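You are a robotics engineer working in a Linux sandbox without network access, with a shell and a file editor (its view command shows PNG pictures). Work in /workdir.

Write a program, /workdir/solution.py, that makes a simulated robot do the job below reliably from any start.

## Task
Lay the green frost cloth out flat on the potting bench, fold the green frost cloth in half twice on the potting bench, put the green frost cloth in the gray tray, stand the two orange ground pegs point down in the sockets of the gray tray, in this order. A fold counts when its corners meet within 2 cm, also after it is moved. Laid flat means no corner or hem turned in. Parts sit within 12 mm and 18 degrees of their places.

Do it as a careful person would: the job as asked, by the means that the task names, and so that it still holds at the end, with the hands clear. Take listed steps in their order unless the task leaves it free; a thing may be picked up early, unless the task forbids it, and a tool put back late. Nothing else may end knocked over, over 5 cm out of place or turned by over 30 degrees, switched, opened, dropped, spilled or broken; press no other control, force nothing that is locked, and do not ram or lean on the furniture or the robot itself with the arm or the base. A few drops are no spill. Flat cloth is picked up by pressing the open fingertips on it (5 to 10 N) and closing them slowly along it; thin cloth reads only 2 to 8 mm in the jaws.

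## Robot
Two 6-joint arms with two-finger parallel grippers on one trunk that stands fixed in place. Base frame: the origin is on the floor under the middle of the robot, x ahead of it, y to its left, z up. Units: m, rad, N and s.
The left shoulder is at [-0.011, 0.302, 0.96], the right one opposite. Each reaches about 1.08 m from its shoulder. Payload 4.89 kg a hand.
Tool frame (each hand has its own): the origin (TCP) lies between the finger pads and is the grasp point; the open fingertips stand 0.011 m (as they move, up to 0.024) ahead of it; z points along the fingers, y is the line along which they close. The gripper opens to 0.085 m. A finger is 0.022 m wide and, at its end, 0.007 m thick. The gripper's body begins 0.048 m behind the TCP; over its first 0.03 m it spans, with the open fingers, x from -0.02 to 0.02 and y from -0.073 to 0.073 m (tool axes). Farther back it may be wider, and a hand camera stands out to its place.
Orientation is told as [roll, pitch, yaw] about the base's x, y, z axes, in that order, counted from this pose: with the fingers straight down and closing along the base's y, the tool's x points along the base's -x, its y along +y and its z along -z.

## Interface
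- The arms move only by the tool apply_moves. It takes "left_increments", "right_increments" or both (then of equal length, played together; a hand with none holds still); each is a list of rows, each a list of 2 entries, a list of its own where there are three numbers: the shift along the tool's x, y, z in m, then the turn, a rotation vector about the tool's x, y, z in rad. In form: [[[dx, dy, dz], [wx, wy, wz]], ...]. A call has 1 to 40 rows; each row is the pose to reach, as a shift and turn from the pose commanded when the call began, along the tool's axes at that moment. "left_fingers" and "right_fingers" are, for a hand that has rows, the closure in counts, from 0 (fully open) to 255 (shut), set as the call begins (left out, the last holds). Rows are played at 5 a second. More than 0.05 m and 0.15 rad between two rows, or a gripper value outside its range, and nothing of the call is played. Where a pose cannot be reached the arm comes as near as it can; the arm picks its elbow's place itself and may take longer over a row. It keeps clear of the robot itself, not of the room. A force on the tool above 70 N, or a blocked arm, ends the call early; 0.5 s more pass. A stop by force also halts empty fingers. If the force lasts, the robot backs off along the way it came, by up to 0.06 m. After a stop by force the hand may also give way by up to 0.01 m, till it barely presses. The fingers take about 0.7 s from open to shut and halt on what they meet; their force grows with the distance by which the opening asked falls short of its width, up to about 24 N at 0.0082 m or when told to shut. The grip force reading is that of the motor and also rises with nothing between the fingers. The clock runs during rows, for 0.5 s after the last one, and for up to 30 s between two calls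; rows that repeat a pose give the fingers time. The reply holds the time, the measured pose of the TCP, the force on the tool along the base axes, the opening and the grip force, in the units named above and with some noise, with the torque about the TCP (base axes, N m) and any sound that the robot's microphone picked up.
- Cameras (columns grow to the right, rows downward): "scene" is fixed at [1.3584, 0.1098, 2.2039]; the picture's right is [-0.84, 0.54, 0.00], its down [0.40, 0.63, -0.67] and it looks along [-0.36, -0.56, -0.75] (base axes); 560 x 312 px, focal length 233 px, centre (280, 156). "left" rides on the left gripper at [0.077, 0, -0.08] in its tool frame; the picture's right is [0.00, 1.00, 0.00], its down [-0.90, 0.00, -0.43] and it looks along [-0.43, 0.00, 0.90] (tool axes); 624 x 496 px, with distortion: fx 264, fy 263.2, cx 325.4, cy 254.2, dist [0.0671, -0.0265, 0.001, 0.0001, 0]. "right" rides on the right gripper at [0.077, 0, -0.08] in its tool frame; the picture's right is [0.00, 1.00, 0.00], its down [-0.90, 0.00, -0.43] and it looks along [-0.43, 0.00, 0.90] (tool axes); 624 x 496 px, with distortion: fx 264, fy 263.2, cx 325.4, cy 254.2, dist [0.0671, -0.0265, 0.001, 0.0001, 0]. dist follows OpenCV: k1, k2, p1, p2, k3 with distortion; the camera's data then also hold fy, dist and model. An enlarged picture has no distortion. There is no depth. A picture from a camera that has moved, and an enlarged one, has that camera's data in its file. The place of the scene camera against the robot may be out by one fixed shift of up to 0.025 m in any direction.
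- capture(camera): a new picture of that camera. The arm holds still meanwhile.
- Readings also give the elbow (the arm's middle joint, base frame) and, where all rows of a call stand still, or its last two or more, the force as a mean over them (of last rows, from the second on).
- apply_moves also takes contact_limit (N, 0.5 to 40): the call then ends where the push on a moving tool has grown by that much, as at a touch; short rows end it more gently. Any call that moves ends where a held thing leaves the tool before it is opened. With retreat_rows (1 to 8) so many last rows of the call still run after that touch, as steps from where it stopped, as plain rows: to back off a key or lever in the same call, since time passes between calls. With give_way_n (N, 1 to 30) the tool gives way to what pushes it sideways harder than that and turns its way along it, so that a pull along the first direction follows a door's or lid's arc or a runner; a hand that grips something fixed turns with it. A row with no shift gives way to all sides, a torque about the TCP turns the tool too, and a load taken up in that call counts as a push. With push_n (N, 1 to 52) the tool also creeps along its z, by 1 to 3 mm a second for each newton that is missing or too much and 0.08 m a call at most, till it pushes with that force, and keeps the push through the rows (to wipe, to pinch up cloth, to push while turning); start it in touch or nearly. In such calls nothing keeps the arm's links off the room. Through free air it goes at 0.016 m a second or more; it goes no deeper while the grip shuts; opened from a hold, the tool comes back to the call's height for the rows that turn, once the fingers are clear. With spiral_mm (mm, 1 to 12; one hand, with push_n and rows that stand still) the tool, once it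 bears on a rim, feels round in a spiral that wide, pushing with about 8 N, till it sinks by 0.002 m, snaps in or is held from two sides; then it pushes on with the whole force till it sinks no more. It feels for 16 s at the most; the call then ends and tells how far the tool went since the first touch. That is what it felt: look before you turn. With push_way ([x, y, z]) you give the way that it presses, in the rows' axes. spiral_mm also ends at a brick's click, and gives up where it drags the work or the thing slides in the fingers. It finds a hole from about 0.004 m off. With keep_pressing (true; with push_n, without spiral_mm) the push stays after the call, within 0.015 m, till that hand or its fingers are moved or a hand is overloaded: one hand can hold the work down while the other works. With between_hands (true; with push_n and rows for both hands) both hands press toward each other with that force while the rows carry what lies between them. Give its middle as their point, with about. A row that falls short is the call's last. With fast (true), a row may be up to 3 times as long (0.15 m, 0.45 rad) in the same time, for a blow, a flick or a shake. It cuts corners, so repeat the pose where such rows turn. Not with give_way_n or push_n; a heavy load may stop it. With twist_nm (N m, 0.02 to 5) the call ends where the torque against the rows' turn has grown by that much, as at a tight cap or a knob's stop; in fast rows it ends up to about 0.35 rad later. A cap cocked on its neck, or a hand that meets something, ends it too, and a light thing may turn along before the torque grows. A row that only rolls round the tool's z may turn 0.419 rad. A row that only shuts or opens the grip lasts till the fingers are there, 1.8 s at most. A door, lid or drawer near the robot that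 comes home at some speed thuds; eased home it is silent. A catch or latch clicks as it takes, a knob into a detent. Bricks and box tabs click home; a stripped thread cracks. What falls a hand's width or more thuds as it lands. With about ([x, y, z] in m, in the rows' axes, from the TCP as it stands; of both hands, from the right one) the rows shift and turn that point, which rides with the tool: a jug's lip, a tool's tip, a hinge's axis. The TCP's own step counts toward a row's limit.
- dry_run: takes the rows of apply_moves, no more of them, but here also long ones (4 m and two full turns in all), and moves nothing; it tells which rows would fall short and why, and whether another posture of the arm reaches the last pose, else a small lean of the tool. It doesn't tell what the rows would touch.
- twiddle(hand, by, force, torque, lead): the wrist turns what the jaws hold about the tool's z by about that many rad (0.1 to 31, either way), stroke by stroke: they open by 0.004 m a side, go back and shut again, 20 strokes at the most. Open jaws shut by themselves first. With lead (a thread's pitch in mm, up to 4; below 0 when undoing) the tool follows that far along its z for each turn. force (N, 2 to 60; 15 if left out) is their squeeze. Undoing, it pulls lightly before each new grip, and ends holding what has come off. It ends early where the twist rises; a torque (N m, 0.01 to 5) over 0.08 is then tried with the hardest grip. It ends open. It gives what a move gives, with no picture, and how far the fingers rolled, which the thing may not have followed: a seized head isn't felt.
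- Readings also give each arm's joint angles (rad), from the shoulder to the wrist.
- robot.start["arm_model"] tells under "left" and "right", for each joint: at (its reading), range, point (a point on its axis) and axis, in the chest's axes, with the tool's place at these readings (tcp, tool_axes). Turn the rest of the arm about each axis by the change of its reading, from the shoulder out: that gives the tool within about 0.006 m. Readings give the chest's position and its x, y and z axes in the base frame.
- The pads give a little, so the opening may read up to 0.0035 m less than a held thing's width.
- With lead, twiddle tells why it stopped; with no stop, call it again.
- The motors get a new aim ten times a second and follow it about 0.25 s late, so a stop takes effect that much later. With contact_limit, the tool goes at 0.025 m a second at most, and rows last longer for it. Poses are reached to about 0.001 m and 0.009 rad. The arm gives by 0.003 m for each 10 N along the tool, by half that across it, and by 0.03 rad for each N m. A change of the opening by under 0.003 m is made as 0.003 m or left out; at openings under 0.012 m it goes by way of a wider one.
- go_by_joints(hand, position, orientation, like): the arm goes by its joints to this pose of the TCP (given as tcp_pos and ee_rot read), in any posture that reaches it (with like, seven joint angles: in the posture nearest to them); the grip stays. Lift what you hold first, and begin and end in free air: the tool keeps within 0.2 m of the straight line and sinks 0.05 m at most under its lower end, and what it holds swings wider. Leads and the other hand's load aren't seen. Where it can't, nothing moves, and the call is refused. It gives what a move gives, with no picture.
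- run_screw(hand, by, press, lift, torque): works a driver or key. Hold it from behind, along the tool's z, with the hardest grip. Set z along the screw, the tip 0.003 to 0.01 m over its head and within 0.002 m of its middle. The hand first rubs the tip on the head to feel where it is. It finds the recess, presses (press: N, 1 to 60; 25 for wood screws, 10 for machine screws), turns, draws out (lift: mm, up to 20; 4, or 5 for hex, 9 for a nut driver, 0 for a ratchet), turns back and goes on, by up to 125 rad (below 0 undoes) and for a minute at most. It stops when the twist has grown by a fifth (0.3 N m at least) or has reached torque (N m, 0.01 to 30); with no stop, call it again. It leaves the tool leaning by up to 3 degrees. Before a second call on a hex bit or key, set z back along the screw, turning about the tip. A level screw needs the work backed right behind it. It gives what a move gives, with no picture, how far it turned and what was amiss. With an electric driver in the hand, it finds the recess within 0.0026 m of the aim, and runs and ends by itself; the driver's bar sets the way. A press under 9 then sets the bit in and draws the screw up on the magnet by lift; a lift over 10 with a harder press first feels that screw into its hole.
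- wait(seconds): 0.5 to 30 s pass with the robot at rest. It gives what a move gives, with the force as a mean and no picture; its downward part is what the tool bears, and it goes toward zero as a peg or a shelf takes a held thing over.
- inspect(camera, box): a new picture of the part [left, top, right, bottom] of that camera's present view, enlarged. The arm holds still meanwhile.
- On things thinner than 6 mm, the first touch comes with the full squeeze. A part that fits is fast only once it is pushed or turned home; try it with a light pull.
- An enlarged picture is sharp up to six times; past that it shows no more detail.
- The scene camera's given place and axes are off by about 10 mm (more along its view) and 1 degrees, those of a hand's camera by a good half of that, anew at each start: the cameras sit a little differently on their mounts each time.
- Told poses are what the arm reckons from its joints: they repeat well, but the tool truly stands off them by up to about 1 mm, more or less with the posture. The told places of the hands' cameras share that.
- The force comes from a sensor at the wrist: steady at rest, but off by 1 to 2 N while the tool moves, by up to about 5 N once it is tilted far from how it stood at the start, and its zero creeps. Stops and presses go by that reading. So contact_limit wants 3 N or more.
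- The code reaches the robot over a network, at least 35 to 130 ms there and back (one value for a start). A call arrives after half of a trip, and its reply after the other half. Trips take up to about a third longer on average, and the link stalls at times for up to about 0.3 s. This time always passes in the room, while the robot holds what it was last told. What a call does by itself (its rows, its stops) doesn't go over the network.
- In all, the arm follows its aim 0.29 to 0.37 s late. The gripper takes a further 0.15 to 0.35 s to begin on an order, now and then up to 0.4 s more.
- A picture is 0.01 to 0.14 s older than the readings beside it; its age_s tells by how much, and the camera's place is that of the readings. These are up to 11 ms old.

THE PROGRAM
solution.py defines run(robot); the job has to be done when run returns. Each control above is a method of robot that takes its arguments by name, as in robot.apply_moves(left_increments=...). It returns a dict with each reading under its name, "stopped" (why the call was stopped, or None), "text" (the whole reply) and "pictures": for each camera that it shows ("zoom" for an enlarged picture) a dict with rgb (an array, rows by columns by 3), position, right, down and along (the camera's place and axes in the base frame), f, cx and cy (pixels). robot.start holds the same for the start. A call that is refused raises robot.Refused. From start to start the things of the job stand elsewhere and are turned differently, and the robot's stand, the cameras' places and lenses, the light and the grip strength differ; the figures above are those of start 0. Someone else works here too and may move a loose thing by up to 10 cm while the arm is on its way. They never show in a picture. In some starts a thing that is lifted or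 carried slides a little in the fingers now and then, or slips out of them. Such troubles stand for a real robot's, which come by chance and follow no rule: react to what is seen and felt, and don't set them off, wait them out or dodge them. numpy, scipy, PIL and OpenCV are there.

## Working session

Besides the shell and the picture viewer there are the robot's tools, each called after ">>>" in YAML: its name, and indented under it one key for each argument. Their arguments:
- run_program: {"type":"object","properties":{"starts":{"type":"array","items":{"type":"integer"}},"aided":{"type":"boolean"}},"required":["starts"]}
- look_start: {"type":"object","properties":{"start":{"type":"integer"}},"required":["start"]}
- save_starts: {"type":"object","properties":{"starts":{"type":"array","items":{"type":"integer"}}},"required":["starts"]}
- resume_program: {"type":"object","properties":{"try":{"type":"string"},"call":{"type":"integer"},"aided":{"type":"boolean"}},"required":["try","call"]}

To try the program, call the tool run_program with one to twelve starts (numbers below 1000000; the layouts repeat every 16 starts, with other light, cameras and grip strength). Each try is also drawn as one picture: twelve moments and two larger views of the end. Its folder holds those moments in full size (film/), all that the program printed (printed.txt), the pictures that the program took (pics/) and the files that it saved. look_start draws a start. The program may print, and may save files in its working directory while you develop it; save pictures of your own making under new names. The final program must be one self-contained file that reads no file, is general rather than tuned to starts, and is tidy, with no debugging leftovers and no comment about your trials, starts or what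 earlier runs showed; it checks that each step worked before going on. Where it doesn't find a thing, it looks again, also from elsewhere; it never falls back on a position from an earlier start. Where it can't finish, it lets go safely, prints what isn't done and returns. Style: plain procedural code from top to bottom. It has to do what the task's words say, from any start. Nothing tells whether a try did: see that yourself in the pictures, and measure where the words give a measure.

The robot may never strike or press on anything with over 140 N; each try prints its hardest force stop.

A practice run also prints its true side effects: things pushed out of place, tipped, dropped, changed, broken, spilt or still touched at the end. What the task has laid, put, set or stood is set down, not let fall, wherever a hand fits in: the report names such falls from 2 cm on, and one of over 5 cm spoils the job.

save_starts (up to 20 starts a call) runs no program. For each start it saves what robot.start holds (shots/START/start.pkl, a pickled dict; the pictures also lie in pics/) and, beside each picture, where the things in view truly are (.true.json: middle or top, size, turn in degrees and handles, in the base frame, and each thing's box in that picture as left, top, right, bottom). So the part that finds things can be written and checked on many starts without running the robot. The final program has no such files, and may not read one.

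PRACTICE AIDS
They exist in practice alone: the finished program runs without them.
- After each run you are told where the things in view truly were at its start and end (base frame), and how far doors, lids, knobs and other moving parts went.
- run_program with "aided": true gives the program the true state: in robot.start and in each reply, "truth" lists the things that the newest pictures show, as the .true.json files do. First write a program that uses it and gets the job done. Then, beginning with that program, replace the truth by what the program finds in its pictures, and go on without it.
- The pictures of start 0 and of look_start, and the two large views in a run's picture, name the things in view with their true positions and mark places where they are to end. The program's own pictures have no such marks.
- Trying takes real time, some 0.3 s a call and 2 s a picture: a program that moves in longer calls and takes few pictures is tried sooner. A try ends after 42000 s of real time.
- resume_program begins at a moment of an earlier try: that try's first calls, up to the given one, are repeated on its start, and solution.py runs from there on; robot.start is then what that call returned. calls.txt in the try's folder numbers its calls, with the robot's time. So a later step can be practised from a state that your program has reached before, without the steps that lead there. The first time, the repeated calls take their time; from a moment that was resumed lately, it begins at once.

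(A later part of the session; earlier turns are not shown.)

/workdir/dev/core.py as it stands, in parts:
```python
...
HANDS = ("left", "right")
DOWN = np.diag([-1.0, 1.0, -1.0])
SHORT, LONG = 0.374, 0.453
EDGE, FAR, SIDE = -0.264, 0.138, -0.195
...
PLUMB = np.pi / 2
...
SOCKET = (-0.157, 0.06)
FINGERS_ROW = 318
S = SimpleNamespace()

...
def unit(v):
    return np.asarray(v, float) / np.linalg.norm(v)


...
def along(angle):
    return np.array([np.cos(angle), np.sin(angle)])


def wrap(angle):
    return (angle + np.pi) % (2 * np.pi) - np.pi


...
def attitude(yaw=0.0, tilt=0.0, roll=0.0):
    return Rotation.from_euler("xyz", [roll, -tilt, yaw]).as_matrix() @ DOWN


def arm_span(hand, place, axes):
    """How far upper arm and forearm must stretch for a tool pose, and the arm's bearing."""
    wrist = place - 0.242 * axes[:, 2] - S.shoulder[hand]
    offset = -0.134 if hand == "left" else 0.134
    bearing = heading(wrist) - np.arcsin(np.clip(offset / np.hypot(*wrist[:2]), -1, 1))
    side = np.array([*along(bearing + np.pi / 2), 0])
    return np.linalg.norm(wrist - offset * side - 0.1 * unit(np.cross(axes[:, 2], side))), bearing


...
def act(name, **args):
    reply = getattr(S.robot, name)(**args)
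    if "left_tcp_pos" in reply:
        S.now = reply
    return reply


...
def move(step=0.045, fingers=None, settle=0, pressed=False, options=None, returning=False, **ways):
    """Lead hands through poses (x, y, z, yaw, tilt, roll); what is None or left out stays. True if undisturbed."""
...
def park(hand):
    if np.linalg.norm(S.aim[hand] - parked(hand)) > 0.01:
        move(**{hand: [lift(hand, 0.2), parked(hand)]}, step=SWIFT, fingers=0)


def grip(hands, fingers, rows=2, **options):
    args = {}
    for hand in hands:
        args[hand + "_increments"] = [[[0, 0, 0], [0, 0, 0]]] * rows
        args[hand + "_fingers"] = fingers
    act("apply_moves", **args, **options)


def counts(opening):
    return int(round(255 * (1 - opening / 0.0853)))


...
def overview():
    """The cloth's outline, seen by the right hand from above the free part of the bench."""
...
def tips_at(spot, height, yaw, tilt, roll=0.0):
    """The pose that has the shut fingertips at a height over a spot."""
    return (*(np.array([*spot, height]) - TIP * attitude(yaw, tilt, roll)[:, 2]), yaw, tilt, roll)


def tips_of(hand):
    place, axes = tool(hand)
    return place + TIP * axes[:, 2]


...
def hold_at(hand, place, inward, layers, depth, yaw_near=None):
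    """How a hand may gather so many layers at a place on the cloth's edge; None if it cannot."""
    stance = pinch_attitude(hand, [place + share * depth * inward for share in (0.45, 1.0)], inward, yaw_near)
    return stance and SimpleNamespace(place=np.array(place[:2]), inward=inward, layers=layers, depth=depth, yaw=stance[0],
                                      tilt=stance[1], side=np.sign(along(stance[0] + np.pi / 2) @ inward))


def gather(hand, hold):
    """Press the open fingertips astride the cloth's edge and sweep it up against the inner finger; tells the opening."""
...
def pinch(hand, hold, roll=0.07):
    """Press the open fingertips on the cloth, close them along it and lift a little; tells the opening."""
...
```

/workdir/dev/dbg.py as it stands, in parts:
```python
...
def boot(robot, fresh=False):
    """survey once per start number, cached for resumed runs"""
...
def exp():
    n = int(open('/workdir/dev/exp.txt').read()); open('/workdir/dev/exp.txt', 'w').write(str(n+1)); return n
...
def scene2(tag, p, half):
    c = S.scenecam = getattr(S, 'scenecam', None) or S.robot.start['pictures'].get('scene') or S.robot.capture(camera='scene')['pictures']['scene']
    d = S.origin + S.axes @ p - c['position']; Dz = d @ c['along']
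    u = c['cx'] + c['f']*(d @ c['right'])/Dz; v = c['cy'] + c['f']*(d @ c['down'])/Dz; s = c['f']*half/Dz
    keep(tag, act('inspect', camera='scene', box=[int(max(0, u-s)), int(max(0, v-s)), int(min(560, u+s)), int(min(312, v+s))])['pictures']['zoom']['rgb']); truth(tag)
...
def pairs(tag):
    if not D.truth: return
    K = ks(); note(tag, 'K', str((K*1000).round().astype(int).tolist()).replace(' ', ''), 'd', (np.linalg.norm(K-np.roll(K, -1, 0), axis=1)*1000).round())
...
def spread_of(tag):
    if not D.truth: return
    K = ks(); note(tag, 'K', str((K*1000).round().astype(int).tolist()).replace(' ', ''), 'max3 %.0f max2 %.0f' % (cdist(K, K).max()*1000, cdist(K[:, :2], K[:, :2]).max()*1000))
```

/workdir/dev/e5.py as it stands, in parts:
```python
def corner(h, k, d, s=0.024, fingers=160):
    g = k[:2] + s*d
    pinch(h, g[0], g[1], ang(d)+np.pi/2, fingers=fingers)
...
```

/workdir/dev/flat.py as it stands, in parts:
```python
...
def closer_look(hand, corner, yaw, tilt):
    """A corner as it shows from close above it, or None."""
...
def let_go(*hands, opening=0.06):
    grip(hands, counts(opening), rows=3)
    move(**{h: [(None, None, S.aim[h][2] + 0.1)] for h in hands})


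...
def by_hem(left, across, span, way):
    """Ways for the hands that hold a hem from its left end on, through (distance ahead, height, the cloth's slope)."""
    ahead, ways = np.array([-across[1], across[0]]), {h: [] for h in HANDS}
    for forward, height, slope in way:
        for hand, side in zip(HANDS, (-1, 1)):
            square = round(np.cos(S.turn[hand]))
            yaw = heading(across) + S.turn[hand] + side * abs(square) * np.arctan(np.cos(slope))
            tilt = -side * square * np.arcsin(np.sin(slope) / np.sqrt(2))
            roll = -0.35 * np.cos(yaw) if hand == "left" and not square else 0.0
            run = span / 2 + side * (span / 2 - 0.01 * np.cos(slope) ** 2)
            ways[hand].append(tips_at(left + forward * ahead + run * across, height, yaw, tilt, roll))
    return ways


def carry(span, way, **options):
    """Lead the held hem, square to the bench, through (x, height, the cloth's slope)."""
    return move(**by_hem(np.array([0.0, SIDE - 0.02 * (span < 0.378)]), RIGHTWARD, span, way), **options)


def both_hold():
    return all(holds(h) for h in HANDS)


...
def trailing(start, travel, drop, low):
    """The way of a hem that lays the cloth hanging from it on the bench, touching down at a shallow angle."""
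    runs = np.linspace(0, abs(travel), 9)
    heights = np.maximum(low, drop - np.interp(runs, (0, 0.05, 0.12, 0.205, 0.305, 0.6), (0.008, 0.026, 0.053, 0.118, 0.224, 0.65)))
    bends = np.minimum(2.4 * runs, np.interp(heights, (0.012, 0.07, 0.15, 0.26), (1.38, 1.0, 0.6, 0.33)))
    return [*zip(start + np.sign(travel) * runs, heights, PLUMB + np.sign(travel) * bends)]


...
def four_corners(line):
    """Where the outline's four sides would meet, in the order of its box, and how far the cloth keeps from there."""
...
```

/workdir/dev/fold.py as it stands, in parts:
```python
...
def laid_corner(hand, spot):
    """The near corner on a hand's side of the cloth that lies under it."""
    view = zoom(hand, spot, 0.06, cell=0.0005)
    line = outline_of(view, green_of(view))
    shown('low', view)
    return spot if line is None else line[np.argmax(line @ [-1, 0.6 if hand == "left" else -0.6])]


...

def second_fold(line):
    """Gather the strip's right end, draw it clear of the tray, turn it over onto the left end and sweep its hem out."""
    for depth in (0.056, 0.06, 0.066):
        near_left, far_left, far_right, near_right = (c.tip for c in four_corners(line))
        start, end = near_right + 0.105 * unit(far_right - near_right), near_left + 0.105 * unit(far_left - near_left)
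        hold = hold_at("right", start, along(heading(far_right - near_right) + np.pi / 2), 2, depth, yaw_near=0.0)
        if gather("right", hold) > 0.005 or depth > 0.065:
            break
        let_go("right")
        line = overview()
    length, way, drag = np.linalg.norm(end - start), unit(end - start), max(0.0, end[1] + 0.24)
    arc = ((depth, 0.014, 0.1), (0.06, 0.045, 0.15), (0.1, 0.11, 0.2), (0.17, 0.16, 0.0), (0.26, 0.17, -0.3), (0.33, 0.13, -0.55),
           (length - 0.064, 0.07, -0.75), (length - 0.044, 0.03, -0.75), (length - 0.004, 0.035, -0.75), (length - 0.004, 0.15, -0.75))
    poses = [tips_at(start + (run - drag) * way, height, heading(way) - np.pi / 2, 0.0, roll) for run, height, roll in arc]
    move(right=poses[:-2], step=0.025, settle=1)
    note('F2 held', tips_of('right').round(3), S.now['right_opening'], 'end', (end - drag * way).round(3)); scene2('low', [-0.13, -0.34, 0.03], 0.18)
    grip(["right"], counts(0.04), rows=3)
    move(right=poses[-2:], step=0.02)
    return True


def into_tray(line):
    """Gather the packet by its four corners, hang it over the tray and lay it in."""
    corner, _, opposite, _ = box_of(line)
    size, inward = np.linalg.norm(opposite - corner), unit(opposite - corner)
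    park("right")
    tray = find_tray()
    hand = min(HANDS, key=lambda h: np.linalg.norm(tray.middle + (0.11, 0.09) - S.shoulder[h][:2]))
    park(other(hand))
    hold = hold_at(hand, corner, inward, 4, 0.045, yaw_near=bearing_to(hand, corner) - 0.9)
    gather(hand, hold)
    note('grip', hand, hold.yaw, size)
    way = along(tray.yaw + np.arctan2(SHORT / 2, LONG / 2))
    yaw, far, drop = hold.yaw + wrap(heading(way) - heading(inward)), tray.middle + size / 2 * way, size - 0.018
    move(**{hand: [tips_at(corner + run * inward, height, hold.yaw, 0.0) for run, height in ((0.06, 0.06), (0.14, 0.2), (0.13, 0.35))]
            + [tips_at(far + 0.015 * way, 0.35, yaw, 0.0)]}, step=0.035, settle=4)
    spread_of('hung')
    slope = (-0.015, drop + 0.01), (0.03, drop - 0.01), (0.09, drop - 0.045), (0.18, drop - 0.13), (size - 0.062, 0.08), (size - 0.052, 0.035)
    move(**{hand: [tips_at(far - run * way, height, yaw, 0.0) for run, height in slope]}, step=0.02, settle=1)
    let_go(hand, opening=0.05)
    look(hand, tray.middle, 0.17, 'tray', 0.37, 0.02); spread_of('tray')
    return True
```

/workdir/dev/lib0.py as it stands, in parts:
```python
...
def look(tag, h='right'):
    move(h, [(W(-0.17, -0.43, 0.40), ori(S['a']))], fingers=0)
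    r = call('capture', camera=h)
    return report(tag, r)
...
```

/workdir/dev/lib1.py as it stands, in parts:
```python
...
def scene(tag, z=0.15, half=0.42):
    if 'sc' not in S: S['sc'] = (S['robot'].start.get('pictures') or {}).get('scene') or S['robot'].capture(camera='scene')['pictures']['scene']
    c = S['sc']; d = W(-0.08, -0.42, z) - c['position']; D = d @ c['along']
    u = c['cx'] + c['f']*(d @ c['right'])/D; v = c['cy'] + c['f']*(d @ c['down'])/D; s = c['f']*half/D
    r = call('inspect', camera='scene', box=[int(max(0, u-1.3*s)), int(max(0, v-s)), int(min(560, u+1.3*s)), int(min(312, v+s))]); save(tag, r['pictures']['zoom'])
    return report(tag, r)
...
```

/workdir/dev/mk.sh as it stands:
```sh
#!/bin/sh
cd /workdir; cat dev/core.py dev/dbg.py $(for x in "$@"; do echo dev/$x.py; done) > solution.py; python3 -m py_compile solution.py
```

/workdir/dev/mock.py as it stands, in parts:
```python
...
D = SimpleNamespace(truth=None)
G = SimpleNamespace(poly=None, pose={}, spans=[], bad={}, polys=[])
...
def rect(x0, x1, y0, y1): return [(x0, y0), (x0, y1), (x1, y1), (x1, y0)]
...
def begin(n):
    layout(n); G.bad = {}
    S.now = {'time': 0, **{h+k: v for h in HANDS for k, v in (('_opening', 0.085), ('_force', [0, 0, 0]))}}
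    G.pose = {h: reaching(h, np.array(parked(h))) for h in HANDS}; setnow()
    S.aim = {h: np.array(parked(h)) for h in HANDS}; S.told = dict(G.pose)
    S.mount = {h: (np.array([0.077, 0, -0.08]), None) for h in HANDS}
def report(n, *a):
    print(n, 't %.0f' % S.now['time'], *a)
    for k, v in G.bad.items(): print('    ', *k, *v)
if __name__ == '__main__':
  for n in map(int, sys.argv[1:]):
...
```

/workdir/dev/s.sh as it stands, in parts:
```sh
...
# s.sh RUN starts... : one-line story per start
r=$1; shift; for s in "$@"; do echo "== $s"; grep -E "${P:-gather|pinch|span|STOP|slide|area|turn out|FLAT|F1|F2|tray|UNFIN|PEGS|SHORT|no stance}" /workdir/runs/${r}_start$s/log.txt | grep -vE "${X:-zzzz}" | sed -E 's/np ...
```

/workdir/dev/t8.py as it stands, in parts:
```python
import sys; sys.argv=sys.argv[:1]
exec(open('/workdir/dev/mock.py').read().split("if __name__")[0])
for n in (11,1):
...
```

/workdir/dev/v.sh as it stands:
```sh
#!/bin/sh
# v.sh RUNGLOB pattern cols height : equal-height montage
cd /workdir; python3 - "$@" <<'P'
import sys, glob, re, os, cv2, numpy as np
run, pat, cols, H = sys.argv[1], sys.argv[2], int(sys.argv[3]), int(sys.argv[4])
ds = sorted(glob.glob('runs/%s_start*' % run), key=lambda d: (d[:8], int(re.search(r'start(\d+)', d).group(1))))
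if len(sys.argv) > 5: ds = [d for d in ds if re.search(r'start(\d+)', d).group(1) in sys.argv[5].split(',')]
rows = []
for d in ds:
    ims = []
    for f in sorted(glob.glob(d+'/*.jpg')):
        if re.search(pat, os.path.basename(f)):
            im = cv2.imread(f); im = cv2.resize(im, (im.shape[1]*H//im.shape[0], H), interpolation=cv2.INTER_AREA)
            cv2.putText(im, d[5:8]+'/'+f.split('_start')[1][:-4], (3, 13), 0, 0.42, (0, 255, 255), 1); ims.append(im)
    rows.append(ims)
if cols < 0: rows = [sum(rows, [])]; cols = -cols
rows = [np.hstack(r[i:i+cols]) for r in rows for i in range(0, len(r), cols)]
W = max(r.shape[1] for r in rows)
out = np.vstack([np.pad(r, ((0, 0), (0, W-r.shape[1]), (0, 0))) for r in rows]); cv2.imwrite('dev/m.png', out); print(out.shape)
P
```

View /workdir/dev/m.png

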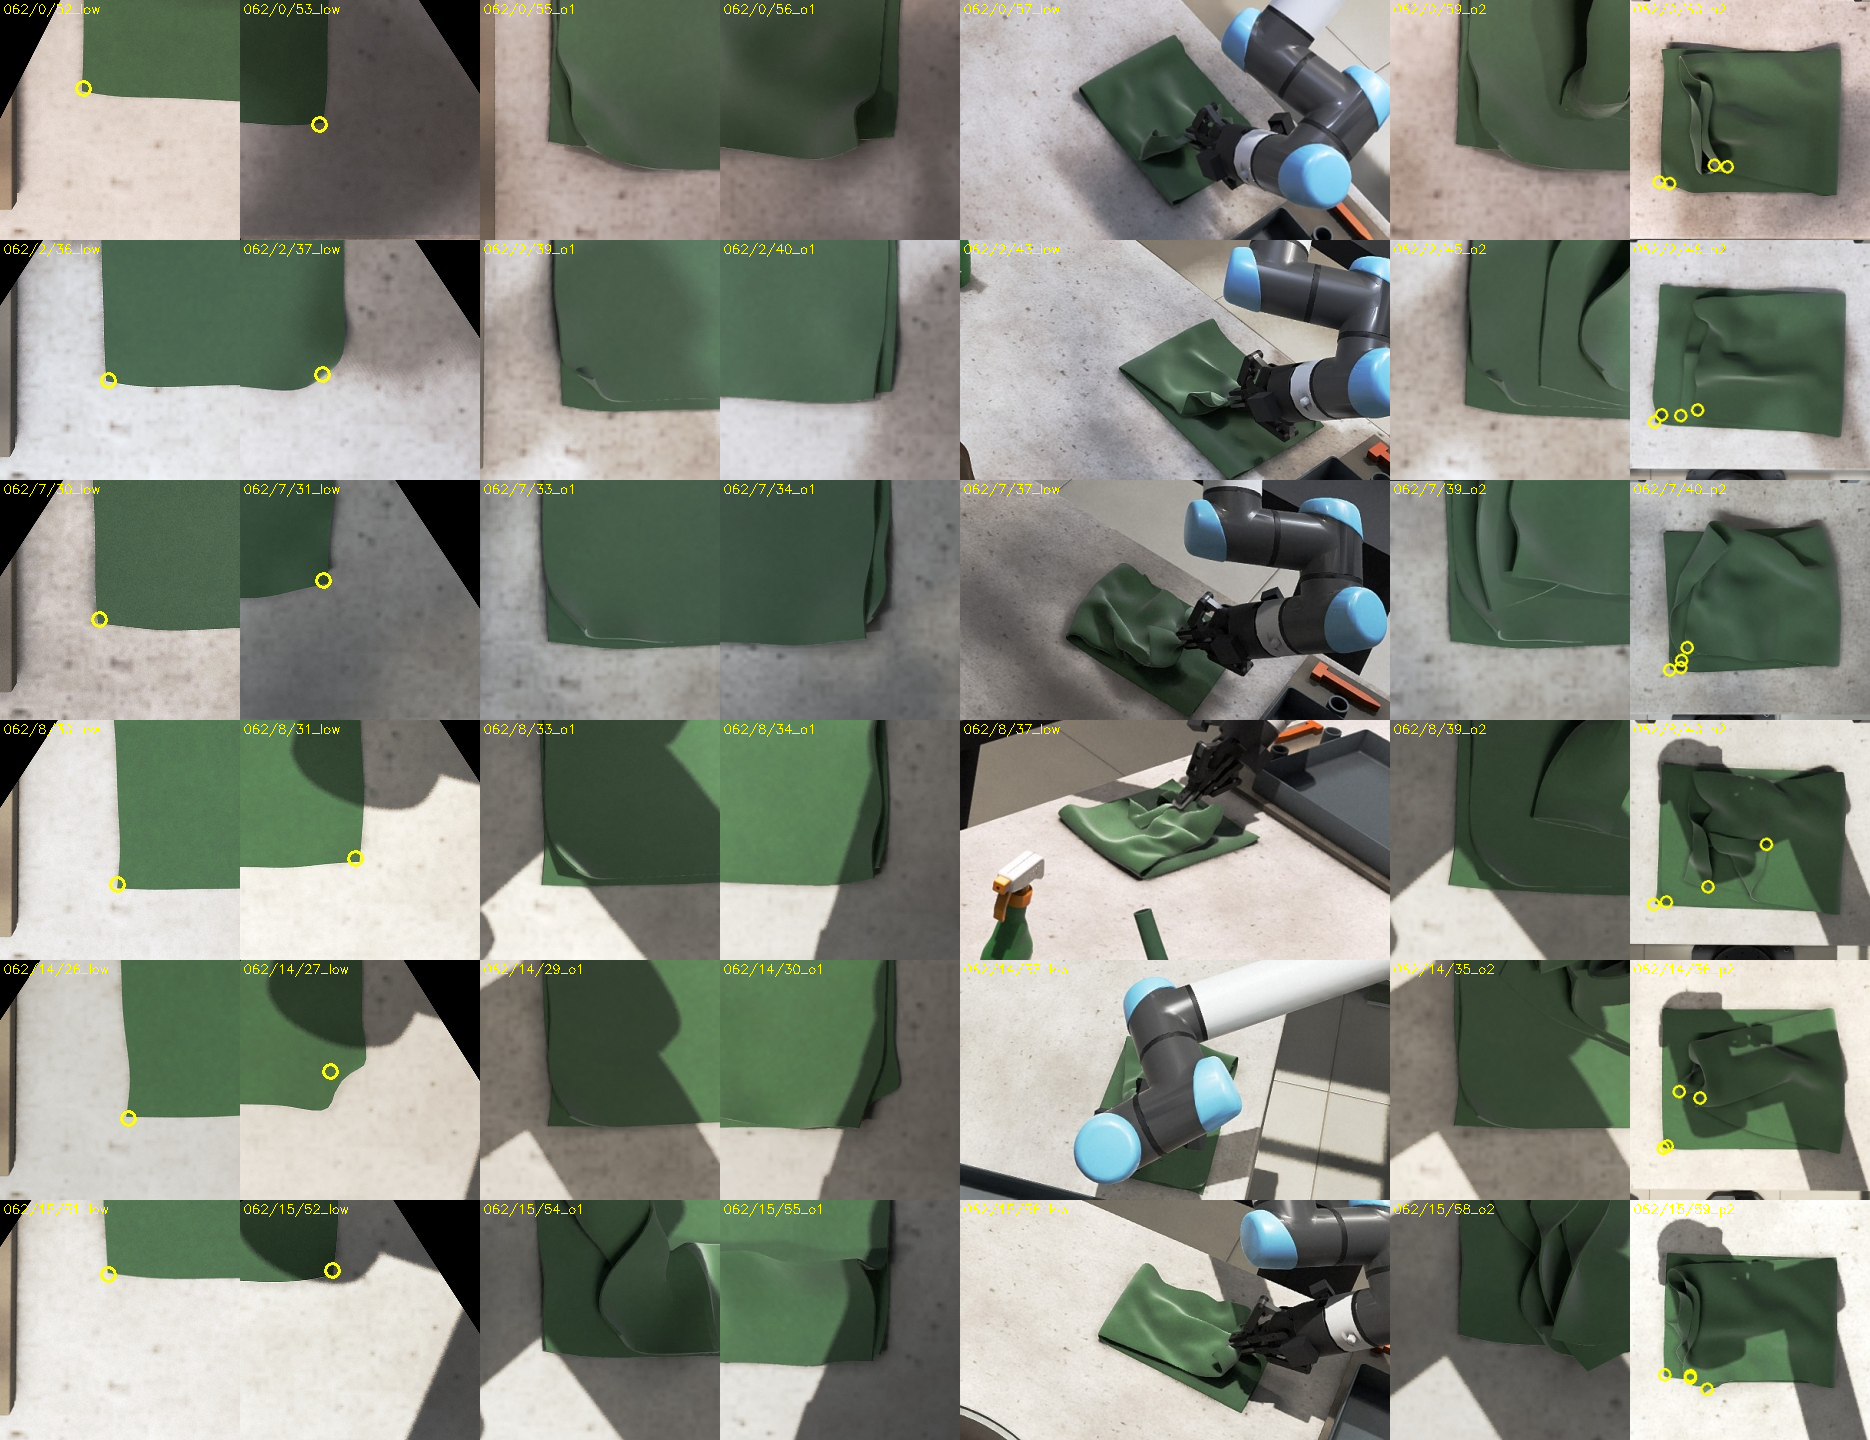

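```bash
cd /workdir
cp dev/fold.py dev/fold_1h.py
python3 - <<'EOF'
import sys; sys.path.insert(0, '/workdir/dev')
from ed import *
sub('core', 'def arm_span', '''def leaning(yaw, tilt, roll, swing):
    """An attitude's angles after the wrist has swung toward a level direction by as much as that is long."""
    axes = Rotation.from_rotvec([-swing[1], swing[0], 0]).as_matrix() @ attitude(yaw, tilt, roll)
    roll, pitch, turned = Rotation.from_matrix(axes @ DOWN).as_euler("xyz")
    return yaw + wrap(turned - yaw), -pitch, roll


def arm_span''')
sub('flat', '''            ways[hand].append(tips_at(left + forward * ahead + run * across, height, yaw, tilt, roll))''',
'''            swing = side * across * APART[hand] * np.cos(slope) ** 2 * (span < 0.2)
            ways[hand].append(tips_at(left + forward * ahead + run * across, height, *leaning(yaw, tilt, roll, swing)))''')
sub('core', 'FINGERS_ROW = 318', 'FINGERS_ROW = 318\nAPART = {"left": 0.25, "right": 0.55}')
cut('fold', 'def second_fold', 'def into_tray', '''def pinch_layers(hand, corner, layers, yaw_near):
    for depth in (0.02, 0.022, 0.025):
        hold = hold_at(hand, corner.tip, corner.inward, layers, depth, yaw_near)
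        if not hold:
            note('no stance', hand)
            return False
        if pinch(hand, hold, 0.1) > 0.0014 * layers:
            return True
        let_go(hand, opening=0.04)
    return False


def second_fold(line):
    """Hang the strip by its left end, turn it, lay the free half on the bench and the held half back over it."""
    near_left, far_left = four_corners(line)[:2]
    if not pinch_layers("right", far_left, 2, -0.8):
        return False
    move(right=[tips_at(tips_of("right")[:2], 0.02, *leaning(*S.aim["right"][3:], [0.3, -0.4]))])
    if not pinch_layers("left", near_left, 2, 0.8):
        return False
    S.turn = {h: 0.0 for h in HANDS}
    left, right = (tips_of(h)[:2] for h in HANDS)
    span = np.linalg.norm(right - left)
    move(**by_hem(left, unit(right - left), span, [(0.0, 0.07, 2.75)]), step=0.04)
    carry(span, [(-0.17, LONG + 0.03, PLUMB)], settle=5); scene('hang', 0.25, 0.42)
    x = -0.235
    carry(span, [(x - 0.04, LONG + 0.02, PLUMB)], settle=5)
    carry(span, trailing(x - 0.04, 0.245, LONG, 0.0), step=0.02); scene('out', 0.15, 0.32)
    carry(span, [(x + 0.245, 0.23, 1.8), (x + 0.245, 0.19, 1.5), (x + 0.18, 0.175, 1.15), (x + 0.11, 0.13, 0.85)], step=0.025, settle=1)
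    scene('back', 0.1, 0.3)
    if not both_hold():
        return False
    left, right = (laid_corner(h, np.array([x, y])) for h, y in zip(HANDS, (SIDE - 0.01, SIDE - 0.01 - SHORT / 2)))
    note('low', left.round(4), right.round(4)); pairs('look')
    across = unit(right - left)
    move(**by_hem((left + right - span * across) / 2, across, span, [(0.045, 0.067, 0.5), (0.02, 0.015, 0.2)]), step=0.02, settle=1)
    note([tips_of(h).round(3) for h in HANDS]); scene('rel', 0.05, 0.25)
    let_go(*HANDS, opening=0.04)
    park("left")
    return True


''')
EOF
cat > dev/mock2.py <<'EOF'
exec(open('/workdir/dev/mock.py').read().split("if __name__")[0])
for n in map(int, sys.argv[1:]):
    begin(n); D.thick = 1; r = []
    note = lambda *a: print('   note', *a) if 'no stance' in a[0] else None
    G.poly = rect(-0.235, -0.048, -0.19, -0.643); line = overview(); G.bad = {}; r.append(second_fold(line))
    report(n, r)
EOF
python3 dev/mock2.py 0 1 9 5 10 11 7 14 2 3 8 13 2>&1 | cut -c1-170
```

```text
Traceback (most recent call last):
  File "/workdir/dev/mock2.py", line 5, in <module>
    G.poly = rect(-0.235, -0.048, -0.19, -0.643); line = overview(); G.bad = {}; r.append(second_fold(line))
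                                                                                          ~~~~~~~~~~~^^^^^^
  File "<string>", line 70, in second_fold
  File "/workdir/dev/mock2.py", line 4, in <lambda>
    note = lambda *a: print('   note', *a) if 'no stance' in a[0] else None
                                              ^^^^^^^^^^^^^^^^^^^
ValueError: The truth value of an array with more than one element is ambiguous. Use a.any() or a.all()
```

```bash
cd /workdir; sed -i "s/if 'no stance' in a\[0\]/if 'no stance' in str(a[0])/" dev/mock2.py; python3 dev/mock2.py 0 1 9 5 10 11 7 14 2 3 8 13 2>&1 | cut -c1-170
```

```text
0 t 46 [True]
     tray right pinch<pinch_layers 0.001 [[-0.45, 0.67, 0.36], [-0.06, -0.2, 0.01]]
     arms second_fold 0.114 [[-0.22, -0.21, 0.09], [-0.06, -0.21, 0.09]]
1 t 46 [True]
     tray right pinch<pinch_layers 0.001 [[-0.45, 0.51, 0.36], [-0.06, -0.2, 0.01]]
     arms second_fold 0.047 [[-0.22, -0.21, 0.09], [-0.05, -0.21, 0.09]]
     strain left second_fold 0.021 [[-0.01, -0.21, 0.24], [0.01, -0.39, 0.25]]
     tray left second_fold 0.004 [[-0.21, -0.24, 0.04], [-0.21, -0.41, 0.03]]
     tray left let_go<second_fold 0.004 [[-0.21, -0.24, 0.04], [-0.21, -0.41, 0.03]]
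9 t 46 [True]
     tray right pinch<pinch_layers 0.001 [[-0.45, 0.41, 0.36], [-0.06, -0.2, 0.01]]
5 t 53 [True]
     arms second_fold 0.057 [[-0.23, -0.21, 0.05], [-0.05, -0.21, 0.06]]
10 t 45 [True]
11 t 47 [True]
7 t 46 [True]
     tray right pinch<pinch_layers 0.001 [[-0.45, 0.64, 0.36], [-0.06, -0.2, 0.01]]
     arms second_fold 0.014 [[-0.22, -0.21, 0.09], [-0.05, -0.21, 0.09]]
14 t 45 [True]
2 t 46 [True]
     tray right pinch<pinch_layers 0.001 [[-0.45, 0.59, 0.36], [-0.06, -0.2, 0.01]]
     arms second_fold 0.002 [[-0.22, -0.21, 0.09], [-0.06, -0.21, 0.09]]
3 t 46 [True]
     tray right pinch<pinch_layers 0.001 [[-0.45, 0.64, 0.36], [-0.06, -0.2, 0.01]]
     arms second_fold 0.009 [[-0.22, -0.21, 0.09], [-0.06, -0.21, 0.09]]
8 t 45 [True]
13 t 46 [True]
     arms second_fold 0.041 [[-0.22, -0.21, 0.09], [-0.06, -0.21, 0.09]]
```

```bash
cd /workdir; python3 - <<'EOF'
import sys; sys.path.insert(0, '/workdir/dev')
from ed import *
sub('fold', "move(**by_hem(left, unit(right - left), span, [(0.0, 0.07, 2.75)]), step=0.04)", "move(**by_hem(left, along(-0.6), span, [(0.0, 0.15, 2.2)]), step=0.04)")
EOF
python3 dev/mock2.py 0 1 9 5 10 11 7 14 2 3 8 13 2>&1 | cut -c1-170 | grep -v "tray right pinch"
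cat > dev/x22.py <<'EOF'


def run(robot):
    boot(robot); D.t0 = S.now['time']
    line = overview(); pairs('F1')
    second_fold(line)
    line = overview(); spread_of('F2')
    look('right', line.mean(0), 0.16, 'p2', 0.33)
EOF
dev/mk.sh flat fold x22; for s in 0 2 7 8 14; do t=$(grep "F1 K" runs/062_start$s/log.txt | awk '{print $1}'); echo $s $t; awk -v t=$t '$2>t-7 && $2<t+1' runs/062_start$s/calls.txt | tr '\n' ';'; echo; done
```

```text
0 t 46 [True]
     arms second_fold 0.021 [[-0.23, -0.2, 0.14], [-0.08, -0.29, 0.14]]
1 t 46 [True]
     arms second_fold 0.0 [[-0.23, -0.2, 0.12], [-0.07, -0.27, 0.13]]
     strain left second_fold 0.021 [[-0.01, -0.21, 0.24], [0.01, -0.39, 0.25]]
     tray left second_fold 0.004 [[-0.21, -0.24, 0.04], [-0.21, -0.41, 0.03]]
     tray left let_go<second_fold 0.004 [[-0.21, -0.24, 0.04], [-0.21, -0.41, 0.03]]
9 t 45 [True]
5 t 52 [True]
     arms second_fold 0.018 [[-0.23, -0.21, 0.07], [-0.06, -0.24, 0.08]]
10 t 45 [True]
11 t 47 [True]
7 t 46 [True]
14 t 45 [True]
2 t 45 [True]
3 t 46 [True]
8 t 45 [True]
13 t 46 [True]
0 471
254 465.3 s apply_moves;255 468.6 s apply_moves;256 471.0 s apply_moves;257 471.0 s inspect;
2 349
182 343.1 s apply_moves;183 346.3 s apply_moves;184 348.7 s apply_moves;185 348.7 s inspect;
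7 275
140 268.6 s apply_moves;141 269.9 s apply_moves;142 273.0 s apply_moves;143 275.3 s apply_moves;144 275.4 s inspect;
8 290
154 283.8 s apply_moves;155 285.1 s apply_moves;156 288.0 s apply_moves;157 290.3 s apply_moves;158 290.4 s inspect;
14 260
130 253.2 s apply_moves;131 254.5 s apply_moves;132 257.8 s apply_moves;133 260.2 s apply_moves;134 260.2 s inspect;
```

>>> resume_program:
  try: "062_start14"
  call: 133
  aided: true

```text
start 14: the program ran to its end; ended at 298 s after 24 calls; force stops 0; side effects: none; picture: runs/063_start14/film.png
truly, at the start (base frame, m): green frost cloth middle [0.789, -0.185, 0.828], its own corners [[0.78, -0.066, 0.801], [0.687, -0.142, 0.816], [0.849, -0.288, 0.807], [0.803, -0.12, 0.839]], 16% lying open; potting bench top [1.11, 0.41, 0.8], turned -90.0 degrees; gray tray top [0.864, 0.25, 0.817], turned -90.0 degrees; orange ground peg middle [0.637, 0.318, 0.82], turned 180.0 degrees; orange ground peg middle [0.637, 0.182, 0.82], turned 0.0 degrees; frost kit board middle [0.812, 0.25, 0.806], turned -90.0 degrees; gray tray middle [0.851, 0.25, 0.838], turned -90.0 degrees
truly, at the end (base frame, m): green frost cloth middle [0.736, -0.142, 0.802], its own corners [[0.64, 0.076, 0.801], [0.667, 0.09, 0.811], [0.647, -0.357, 0.804], [0.666, -0.357, 0.801]], 52% lying open; potting bench top [1.11, 0.41, 0.8], turned -90.0 degrees; gray tray top [0.864, 0.25, 0.817], turned -90.0 degrees; orange ground peg middle [0.637, 0.318, 0.82], turned 180.0 degrees; orange ground peg middle [0.637, 0.182, 0.82], turned 0.0 degrees; small spray bottle middle [0.92, -0.535, 0.912], turned 110.0 degrees; gray tray middle [0.851, 0.25, 0.838], turned -90.0 degrees
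truly, parts that move: small spray bottle trigger turns from 0 (shut) to 20 (open) degrees: -0 at the start, -0 to -0 on the way, -0 at the end
```

```bash
cd /workdir; cut -c1-170 runs/063_start14/log.txt; dev/v.sh 063 'hang|out|back|rel|p2' 3 400
```

```text
  262 over open 0.51 [[-234,-189,1],[-231,-194,13],[-229,-626,8],[-210,-624,1]]
  262 F1 K [[-234,-189,1],[-231,-194,13],[-229,-626,8],[-210,-624,1]] d [ 14. 432.  20. 435.]
  270    pinch right 0.02 0.0019 k1 158
  280    pinch right 0.022 0.0019 k1 149
  290    pinch right 0.025 0.0022 k1 141
  295 over open 0.52 [[-225,-173,1],[-198,-160,11],[-222,-606,4],[-203,-607,1]]
  295 F2 K [[-225,-173,1],[-198,-160,11],[-222,-606,4],[-203,-607,1]] max3 448 max2 447
(400, 400, 3)
```

View /workdir/dev/m.png

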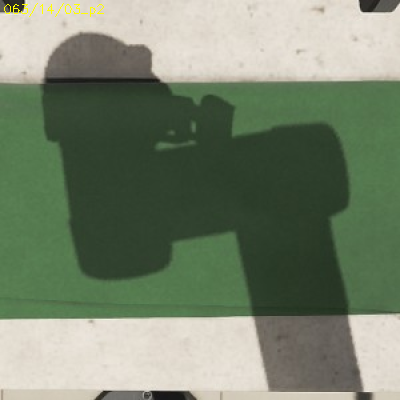

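```bash
cd /workdir; python3 - <<'EOF'
import sys; sys.path.insert(0, '/workdir/dev')
from ed import *
sub('fold', 'pinch_layers("right", far_left, 2, -0.8)', 'pinch_layers("right", far_left, 1, -0.8)')
sub('fold', 'for depth in (0.02, 0.022, 0.025):', 'for depth in (0.017, 0.021, 0.024):')
sub('fold', 'if pinch(hand, hold, 0.1) > 0.0014 * layers:', "opening = pinch(hand, hold, 0.04 + 0.03 * layers); act('inspect', camera='scene', box=[0, 0, 560, 312]); pairs('p')\n        if opening > 0.0014 * layers:")
EOF
dev/mk.sh flat fold x22
```

```text
(no output)
```

>>> resume_program:
  try: "062_start14"
  call: 133
  aided: true

```text
start 14: the program ran to its end; ended at 316 s after 33 calls; force stops 0; side effects: none; picture: runs/064_start14/film.png
truly, at the start (base frame, m): green frost cloth middle [0.789, -0.185, 0.828], its own corners [[0.78, -0.066, 0.801], [0.687, -0.142, 0.816], [0.849, -0.288, 0.807], [0.803, -0.12, 0.839]], 16% lying open; potting bench top [1.11, 0.41, 0.8], turned -90.0 degrees; gray tray top [0.864, 0.25, 0.817], turned -90.0 degrees; orange ground peg middle [0.637, 0.318, 0.82], turned 180.0 degrees; orange ground peg middle [0.637, 0.182, 0.82], turned 0.0 degrees; frost kit board middle [0.812, 0.25, 0.806], turned -90.0 degrees; gray tray middle [0.851, 0.25, 0.838], turned -90.0 degrees
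truly, at the end (base frame, m): green frost cloth middle [0.721, -0.135, 0.802], its own corners [[0.644, 0.08, 0.803], [0.647, 0.087, 0.813], [0.633, -0.351, 0.803], [0.658, -0.349, 0.801]], 51% lying open; potting bench top [1.11, 0.41, 0.8], turned -90.0 degrees; gray tray top [0.864, 0.25, 0.817], turned -90.0 degrees; orange ground peg middle [0.637, 0.318, 0.82], turned 180.0 degrees; orange ground peg middle [0.637, 0.182, 0.82], turned 0.0 degrees; frost kit board middle [0.812, 0.25, 0.806], turned -90.0 degrees; gray tray middle [0.851, 0.25, 0.838], turned -90.0 degrees; small spray bottle middle [0.92, -0.535, 0.912], turned 110.0 degrees
```

```bash
cd /workdir; cut -c1-170 runs/064_start14/log.txt; dev/v.sh 064 'hang|out|back|rel|p2' 3 400
```

```text
  262 over open 0.51 [[-234,-189,1],[-231,-194,13],[-229,-626,8],[-210,-624,1]]
  262 F1 K [[-234,-189,1],[-231,-194,13],[-229,-626,8],[-210,-624,1]] d [ 14. 432.  20. 435.]
  275    pinch right 0.017 0.0019 k1 158
  275 p K [[-221,-173,1],[-215,-175,12],[-227,-616,6],[-207,-613,1]] d [ 13. 441.  21. 439.]
  287    pinch left 0.017 0.0015 k1 24
  287 p K [[-221,-174,1],[-209,-180,31],[-228,-612,6],[-208,-609,1]] d [ 33. 433.  21. 434.]
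  297    pinch left 0.021 0.0019 k1 21
  297 p K [[-222,-171,3],[-209,-184,42],[-229,-608,3],[-209,-605,1]] d [ 43. 426.  20. 433.]
  307    pinch left 0.024 0.0022 k1 26
  307 p K [[-207,-185,17],[-200,-186,37],[-236,-600,4],[-211,-598,1]] d [ 21. 418.  25. 414.]
  313 over open 0.51 [[-221,-169,3],[-218,-162,13],[-236,-600,3],[-211,-598,1]]
  313 F2 K [[-221,-169,3],[-218,-162,13],[-236,-600,3],[-211,-598,1]] max3 438 max2 438
(400, 400, 3)
```

View /workdir/dev/m.png

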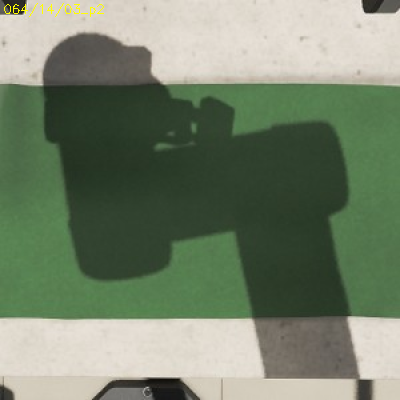

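```bash
cd /workdir; python3 - <<'EOF'
import sys; sys.path.insert(0, '/workdir/dev')
from ed import *
cut('fold', 'def pinch_layers', '    S.turn = {h: 0.0', '''def pinch_layers(hand, corner, layers, yaw_near, plan):
    for i, (kind, depth) in enumerate(plan):
        hold = hold_at(hand, corner.place, corner.inward, layers, depth, yaw_near)
        seen = hold and closer_look(hand, corner, hold.yaw, hold.tilt); pairs('seen %s' % seen.place.round(3))
        hold = seen and hold_at(hand, seen.place, corner.inward, layers, depth, yaw_near)
        if not hold:
            note('no stance', hand)
            return False
        corner.place = seen.place
        opening = gather(hand, hold) if kind in 'gG' else pinch(hand, hold, 0.04 + 0.03 * layers)
        if opening > 0.0014 * layers and kind != 'g':
            return True
        grip([hand], counts(0.04))
    return False


def second_fold(line):
    """Hang the strip by its left end, turn it, lay the free half on the bench and the held half back over it."""
    near_left, far_left = four_corners(line)[:2]
    if not pinch_layers("left", near_left, 2, 0.8, D.plan):
        return False
    move(left=[tips_at(tips_of("left")[:2], 0.015, *leaning(*S.aim["left"][3:], [-0.55, 0.4]))]); scene2('held', [-0.2, -0.2, 0.03], 0.12)
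    if not pinch_layers("right", far_left, 1, -0.8, [('p', 0.016), ('p', 0.021)]):
        return False
''')
sub('x22', "    second_fold(line)", "    D.plan = eval(open('/workdir/dev/plan.txt').read())[exp()]\n    second_fold(line)")
sub('mock2', "D.thick = 1;", "D.thick = 1; D.plan = [('g', 0.04), ('p', 0.016)];")
EOF
echo "[[('g', 0.04), ('p', 0.016), ('g', 0.046), ('p', 0.016)]] * 2" > dev/plan.txt; echo -n 0 > dev/exp.txt
python3 dev/mock2.py 0 1 14 7 2>&1 | cut -c1-170; dev/mk.sh flat fold x22
```

```text
0 t 58 [True]
     arms second_fold 0.008 [[-0.24, -0.2, 0.17], [-0.08, -0.31, 0.17]]
     tray left second_fold 0.006 [[-0.21, -0.24, 0.04], [-0.21, -0.41, 0.03]]
     tray left let_go<second_fold 0.006 [[-0.21, -0.24, 0.04], [-0.21, -0.41, 0.03]]
1 t 58 [True]
     strain left second_fold 0.021 [[-0.01, -0.21, 0.24], [0.01, -0.4, 0.25]]
     tray left second_fold 0.004 [[-0.21, -0.24, 0.04], [-0.21, -0.41, 0.03]]
     tray left let_go<second_fold 0.004 [[-0.21, -0.24, 0.04], [-0.21, -0.41, 0.03]]
14 t 57 [True]
     tray left second_fold 0.006 [[-0.21, -0.24, 0.04], [-0.21, -0.41, 0.03]]
     tray left let_go<second_fold 0.006 [[-0.21, -0.24, 0.04], [-0.21, -0.41, 0.03]]
7 t 58 [True]
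     tray left second_fold 0.006 [[-0.21, -0.24, 0.04], [-0.21, -0.41, 0.03]]
     tray left let_go<second_fold 0.006 [[-0.21, -0.24, 0.04], [-0.21, -0.41, 0.03]]
```

>>> resume_program:
  try: "062_start14"
  call: 133
  aided: true

```text
start 14: the program ran to its end; ended at 355 s after 67 calls; force stops 0; side effects: none; picture: runs/065_start14/film.png
truly, at the start (base frame, m): green frost cloth middle [0.789, -0.185, 0.828], its own corners [[0.78, -0.066, 0.801], [0.687, -0.142, 0.816], [0.849, -0.288, 0.807], [0.803, -0.12, 0.839]], 16% lying open; potting bench top [1.11, 0.41, 0.8], turned -90.0 degrees; gray tray top [0.864, 0.25, 0.817], turned -90.0 degrees; orange ground peg middle [0.637, 0.318, 0.82], turned 180.0 degrees; orange ground peg middle [0.637, 0.182, 0.82], turned 0.0 degrees; frost kit board middle [0.812, 0.25, 0.806], turned -90.0 degrees; gray tray middle [0.851, 0.25, 0.838], turned -90.0 degrees
truly, at the end (base frame, m): green frost cloth middle [0.722, -0.07, 0.806], its own corners [[0.736, 0.003, 0.803], [0.611, 0.027, 0.817], [0.643, 0.075, 0.801], [0.609, -0.098, 0.801]], 35% lying open; potting bench top [1.11, 0.41, 0.8], turned -90.0 degrees; gray tray top [0.864, 0.251, 0.817], turned -90.0 degrees; orange ground peg middle [0.637, 0.318, 0.82], turned -180.0 degrees; orange ground peg middle [0.637, 0.182, 0.82], turned 0.0 degrees; gray tray middle [0.851, 0.251, 0.838], turned -90.0 degrees; frost kit board middle [0.812, 0.25, 0.806], turned -90.0 degrees; grow bag rim middle [0.779, 0.986, 0.993]
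```

```bash
cd /workdir; cut -c1-150 runs/065_start14/log.txt | grep -v " open "; dev/v.sh 065 'close|held|hang|out|back|rel|p2' 5 330
```

```text
  262 F1 K [[-234,-189,1],[-231,-194,13],[-229,-626,8],[-210,-624,1]] d [ 14. 432.  20. 435.]
  265 seen [-0.233 -0.19 ] K [[-234,-189,1],[-231,-194,13],[-229,-626,8],[-210,-624,1]] d [ 14. 432.  20. 435.]
  278    gather left 0.04 [8, 7, 9, 10] 0.0019 k1 6
  281 seen [-0.222 -0.193] K [[-212,-211,1],[-227,-196,15],[-229,-627,8],[-210,-624,1]] d [ 25. 431.  21. 412.]
  287    pinch left 0.016 0.0019 k1 8
  291 seen [-0.236 -0.179] K [[-240,-189,1],[-239,-183,14],[-227,-623,4],[-208,-620,1]] d [ 14. 440.  20. 432.]
  302    gather left 0.046 [6, 7, 9, 9] 0.003 k1 8
  305 seen [-0.226 -0.191] K [[-233,-197,1],[-231,-193,13],[-226,-623,4],[-208,-620,1]] d [ 13. 430.  19. 423.]
  312    pinch left 0.016 0.003 k1 6
  316 seen [-0.071 -0.165] K [[-243,-191,1],[-230,-196,29],[-230,-617,4],[-207,-616,1]] d [ 32. 422.  23. 426.]
  322    pinch right 0.016 0.0022 k1 145
  340 low [-0.2143 -0.1674] [-0.2526 -0.42  ]
  340 look K [[-75,-249,16],[-120,-210,145],[-194,-176,1],[-240,-344,15]] d [142. 166. 175. 191.]
  344 [array([-0.206, -0.241,  0.015]), array([-0.221, -0.352,  0.016])]
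  352 F2 K [[-130,-247,3],[-255,-222,17],[-222,-174,1],[-258,-347,1]] max3 176 max2 176
(990, 2698, 3)
```

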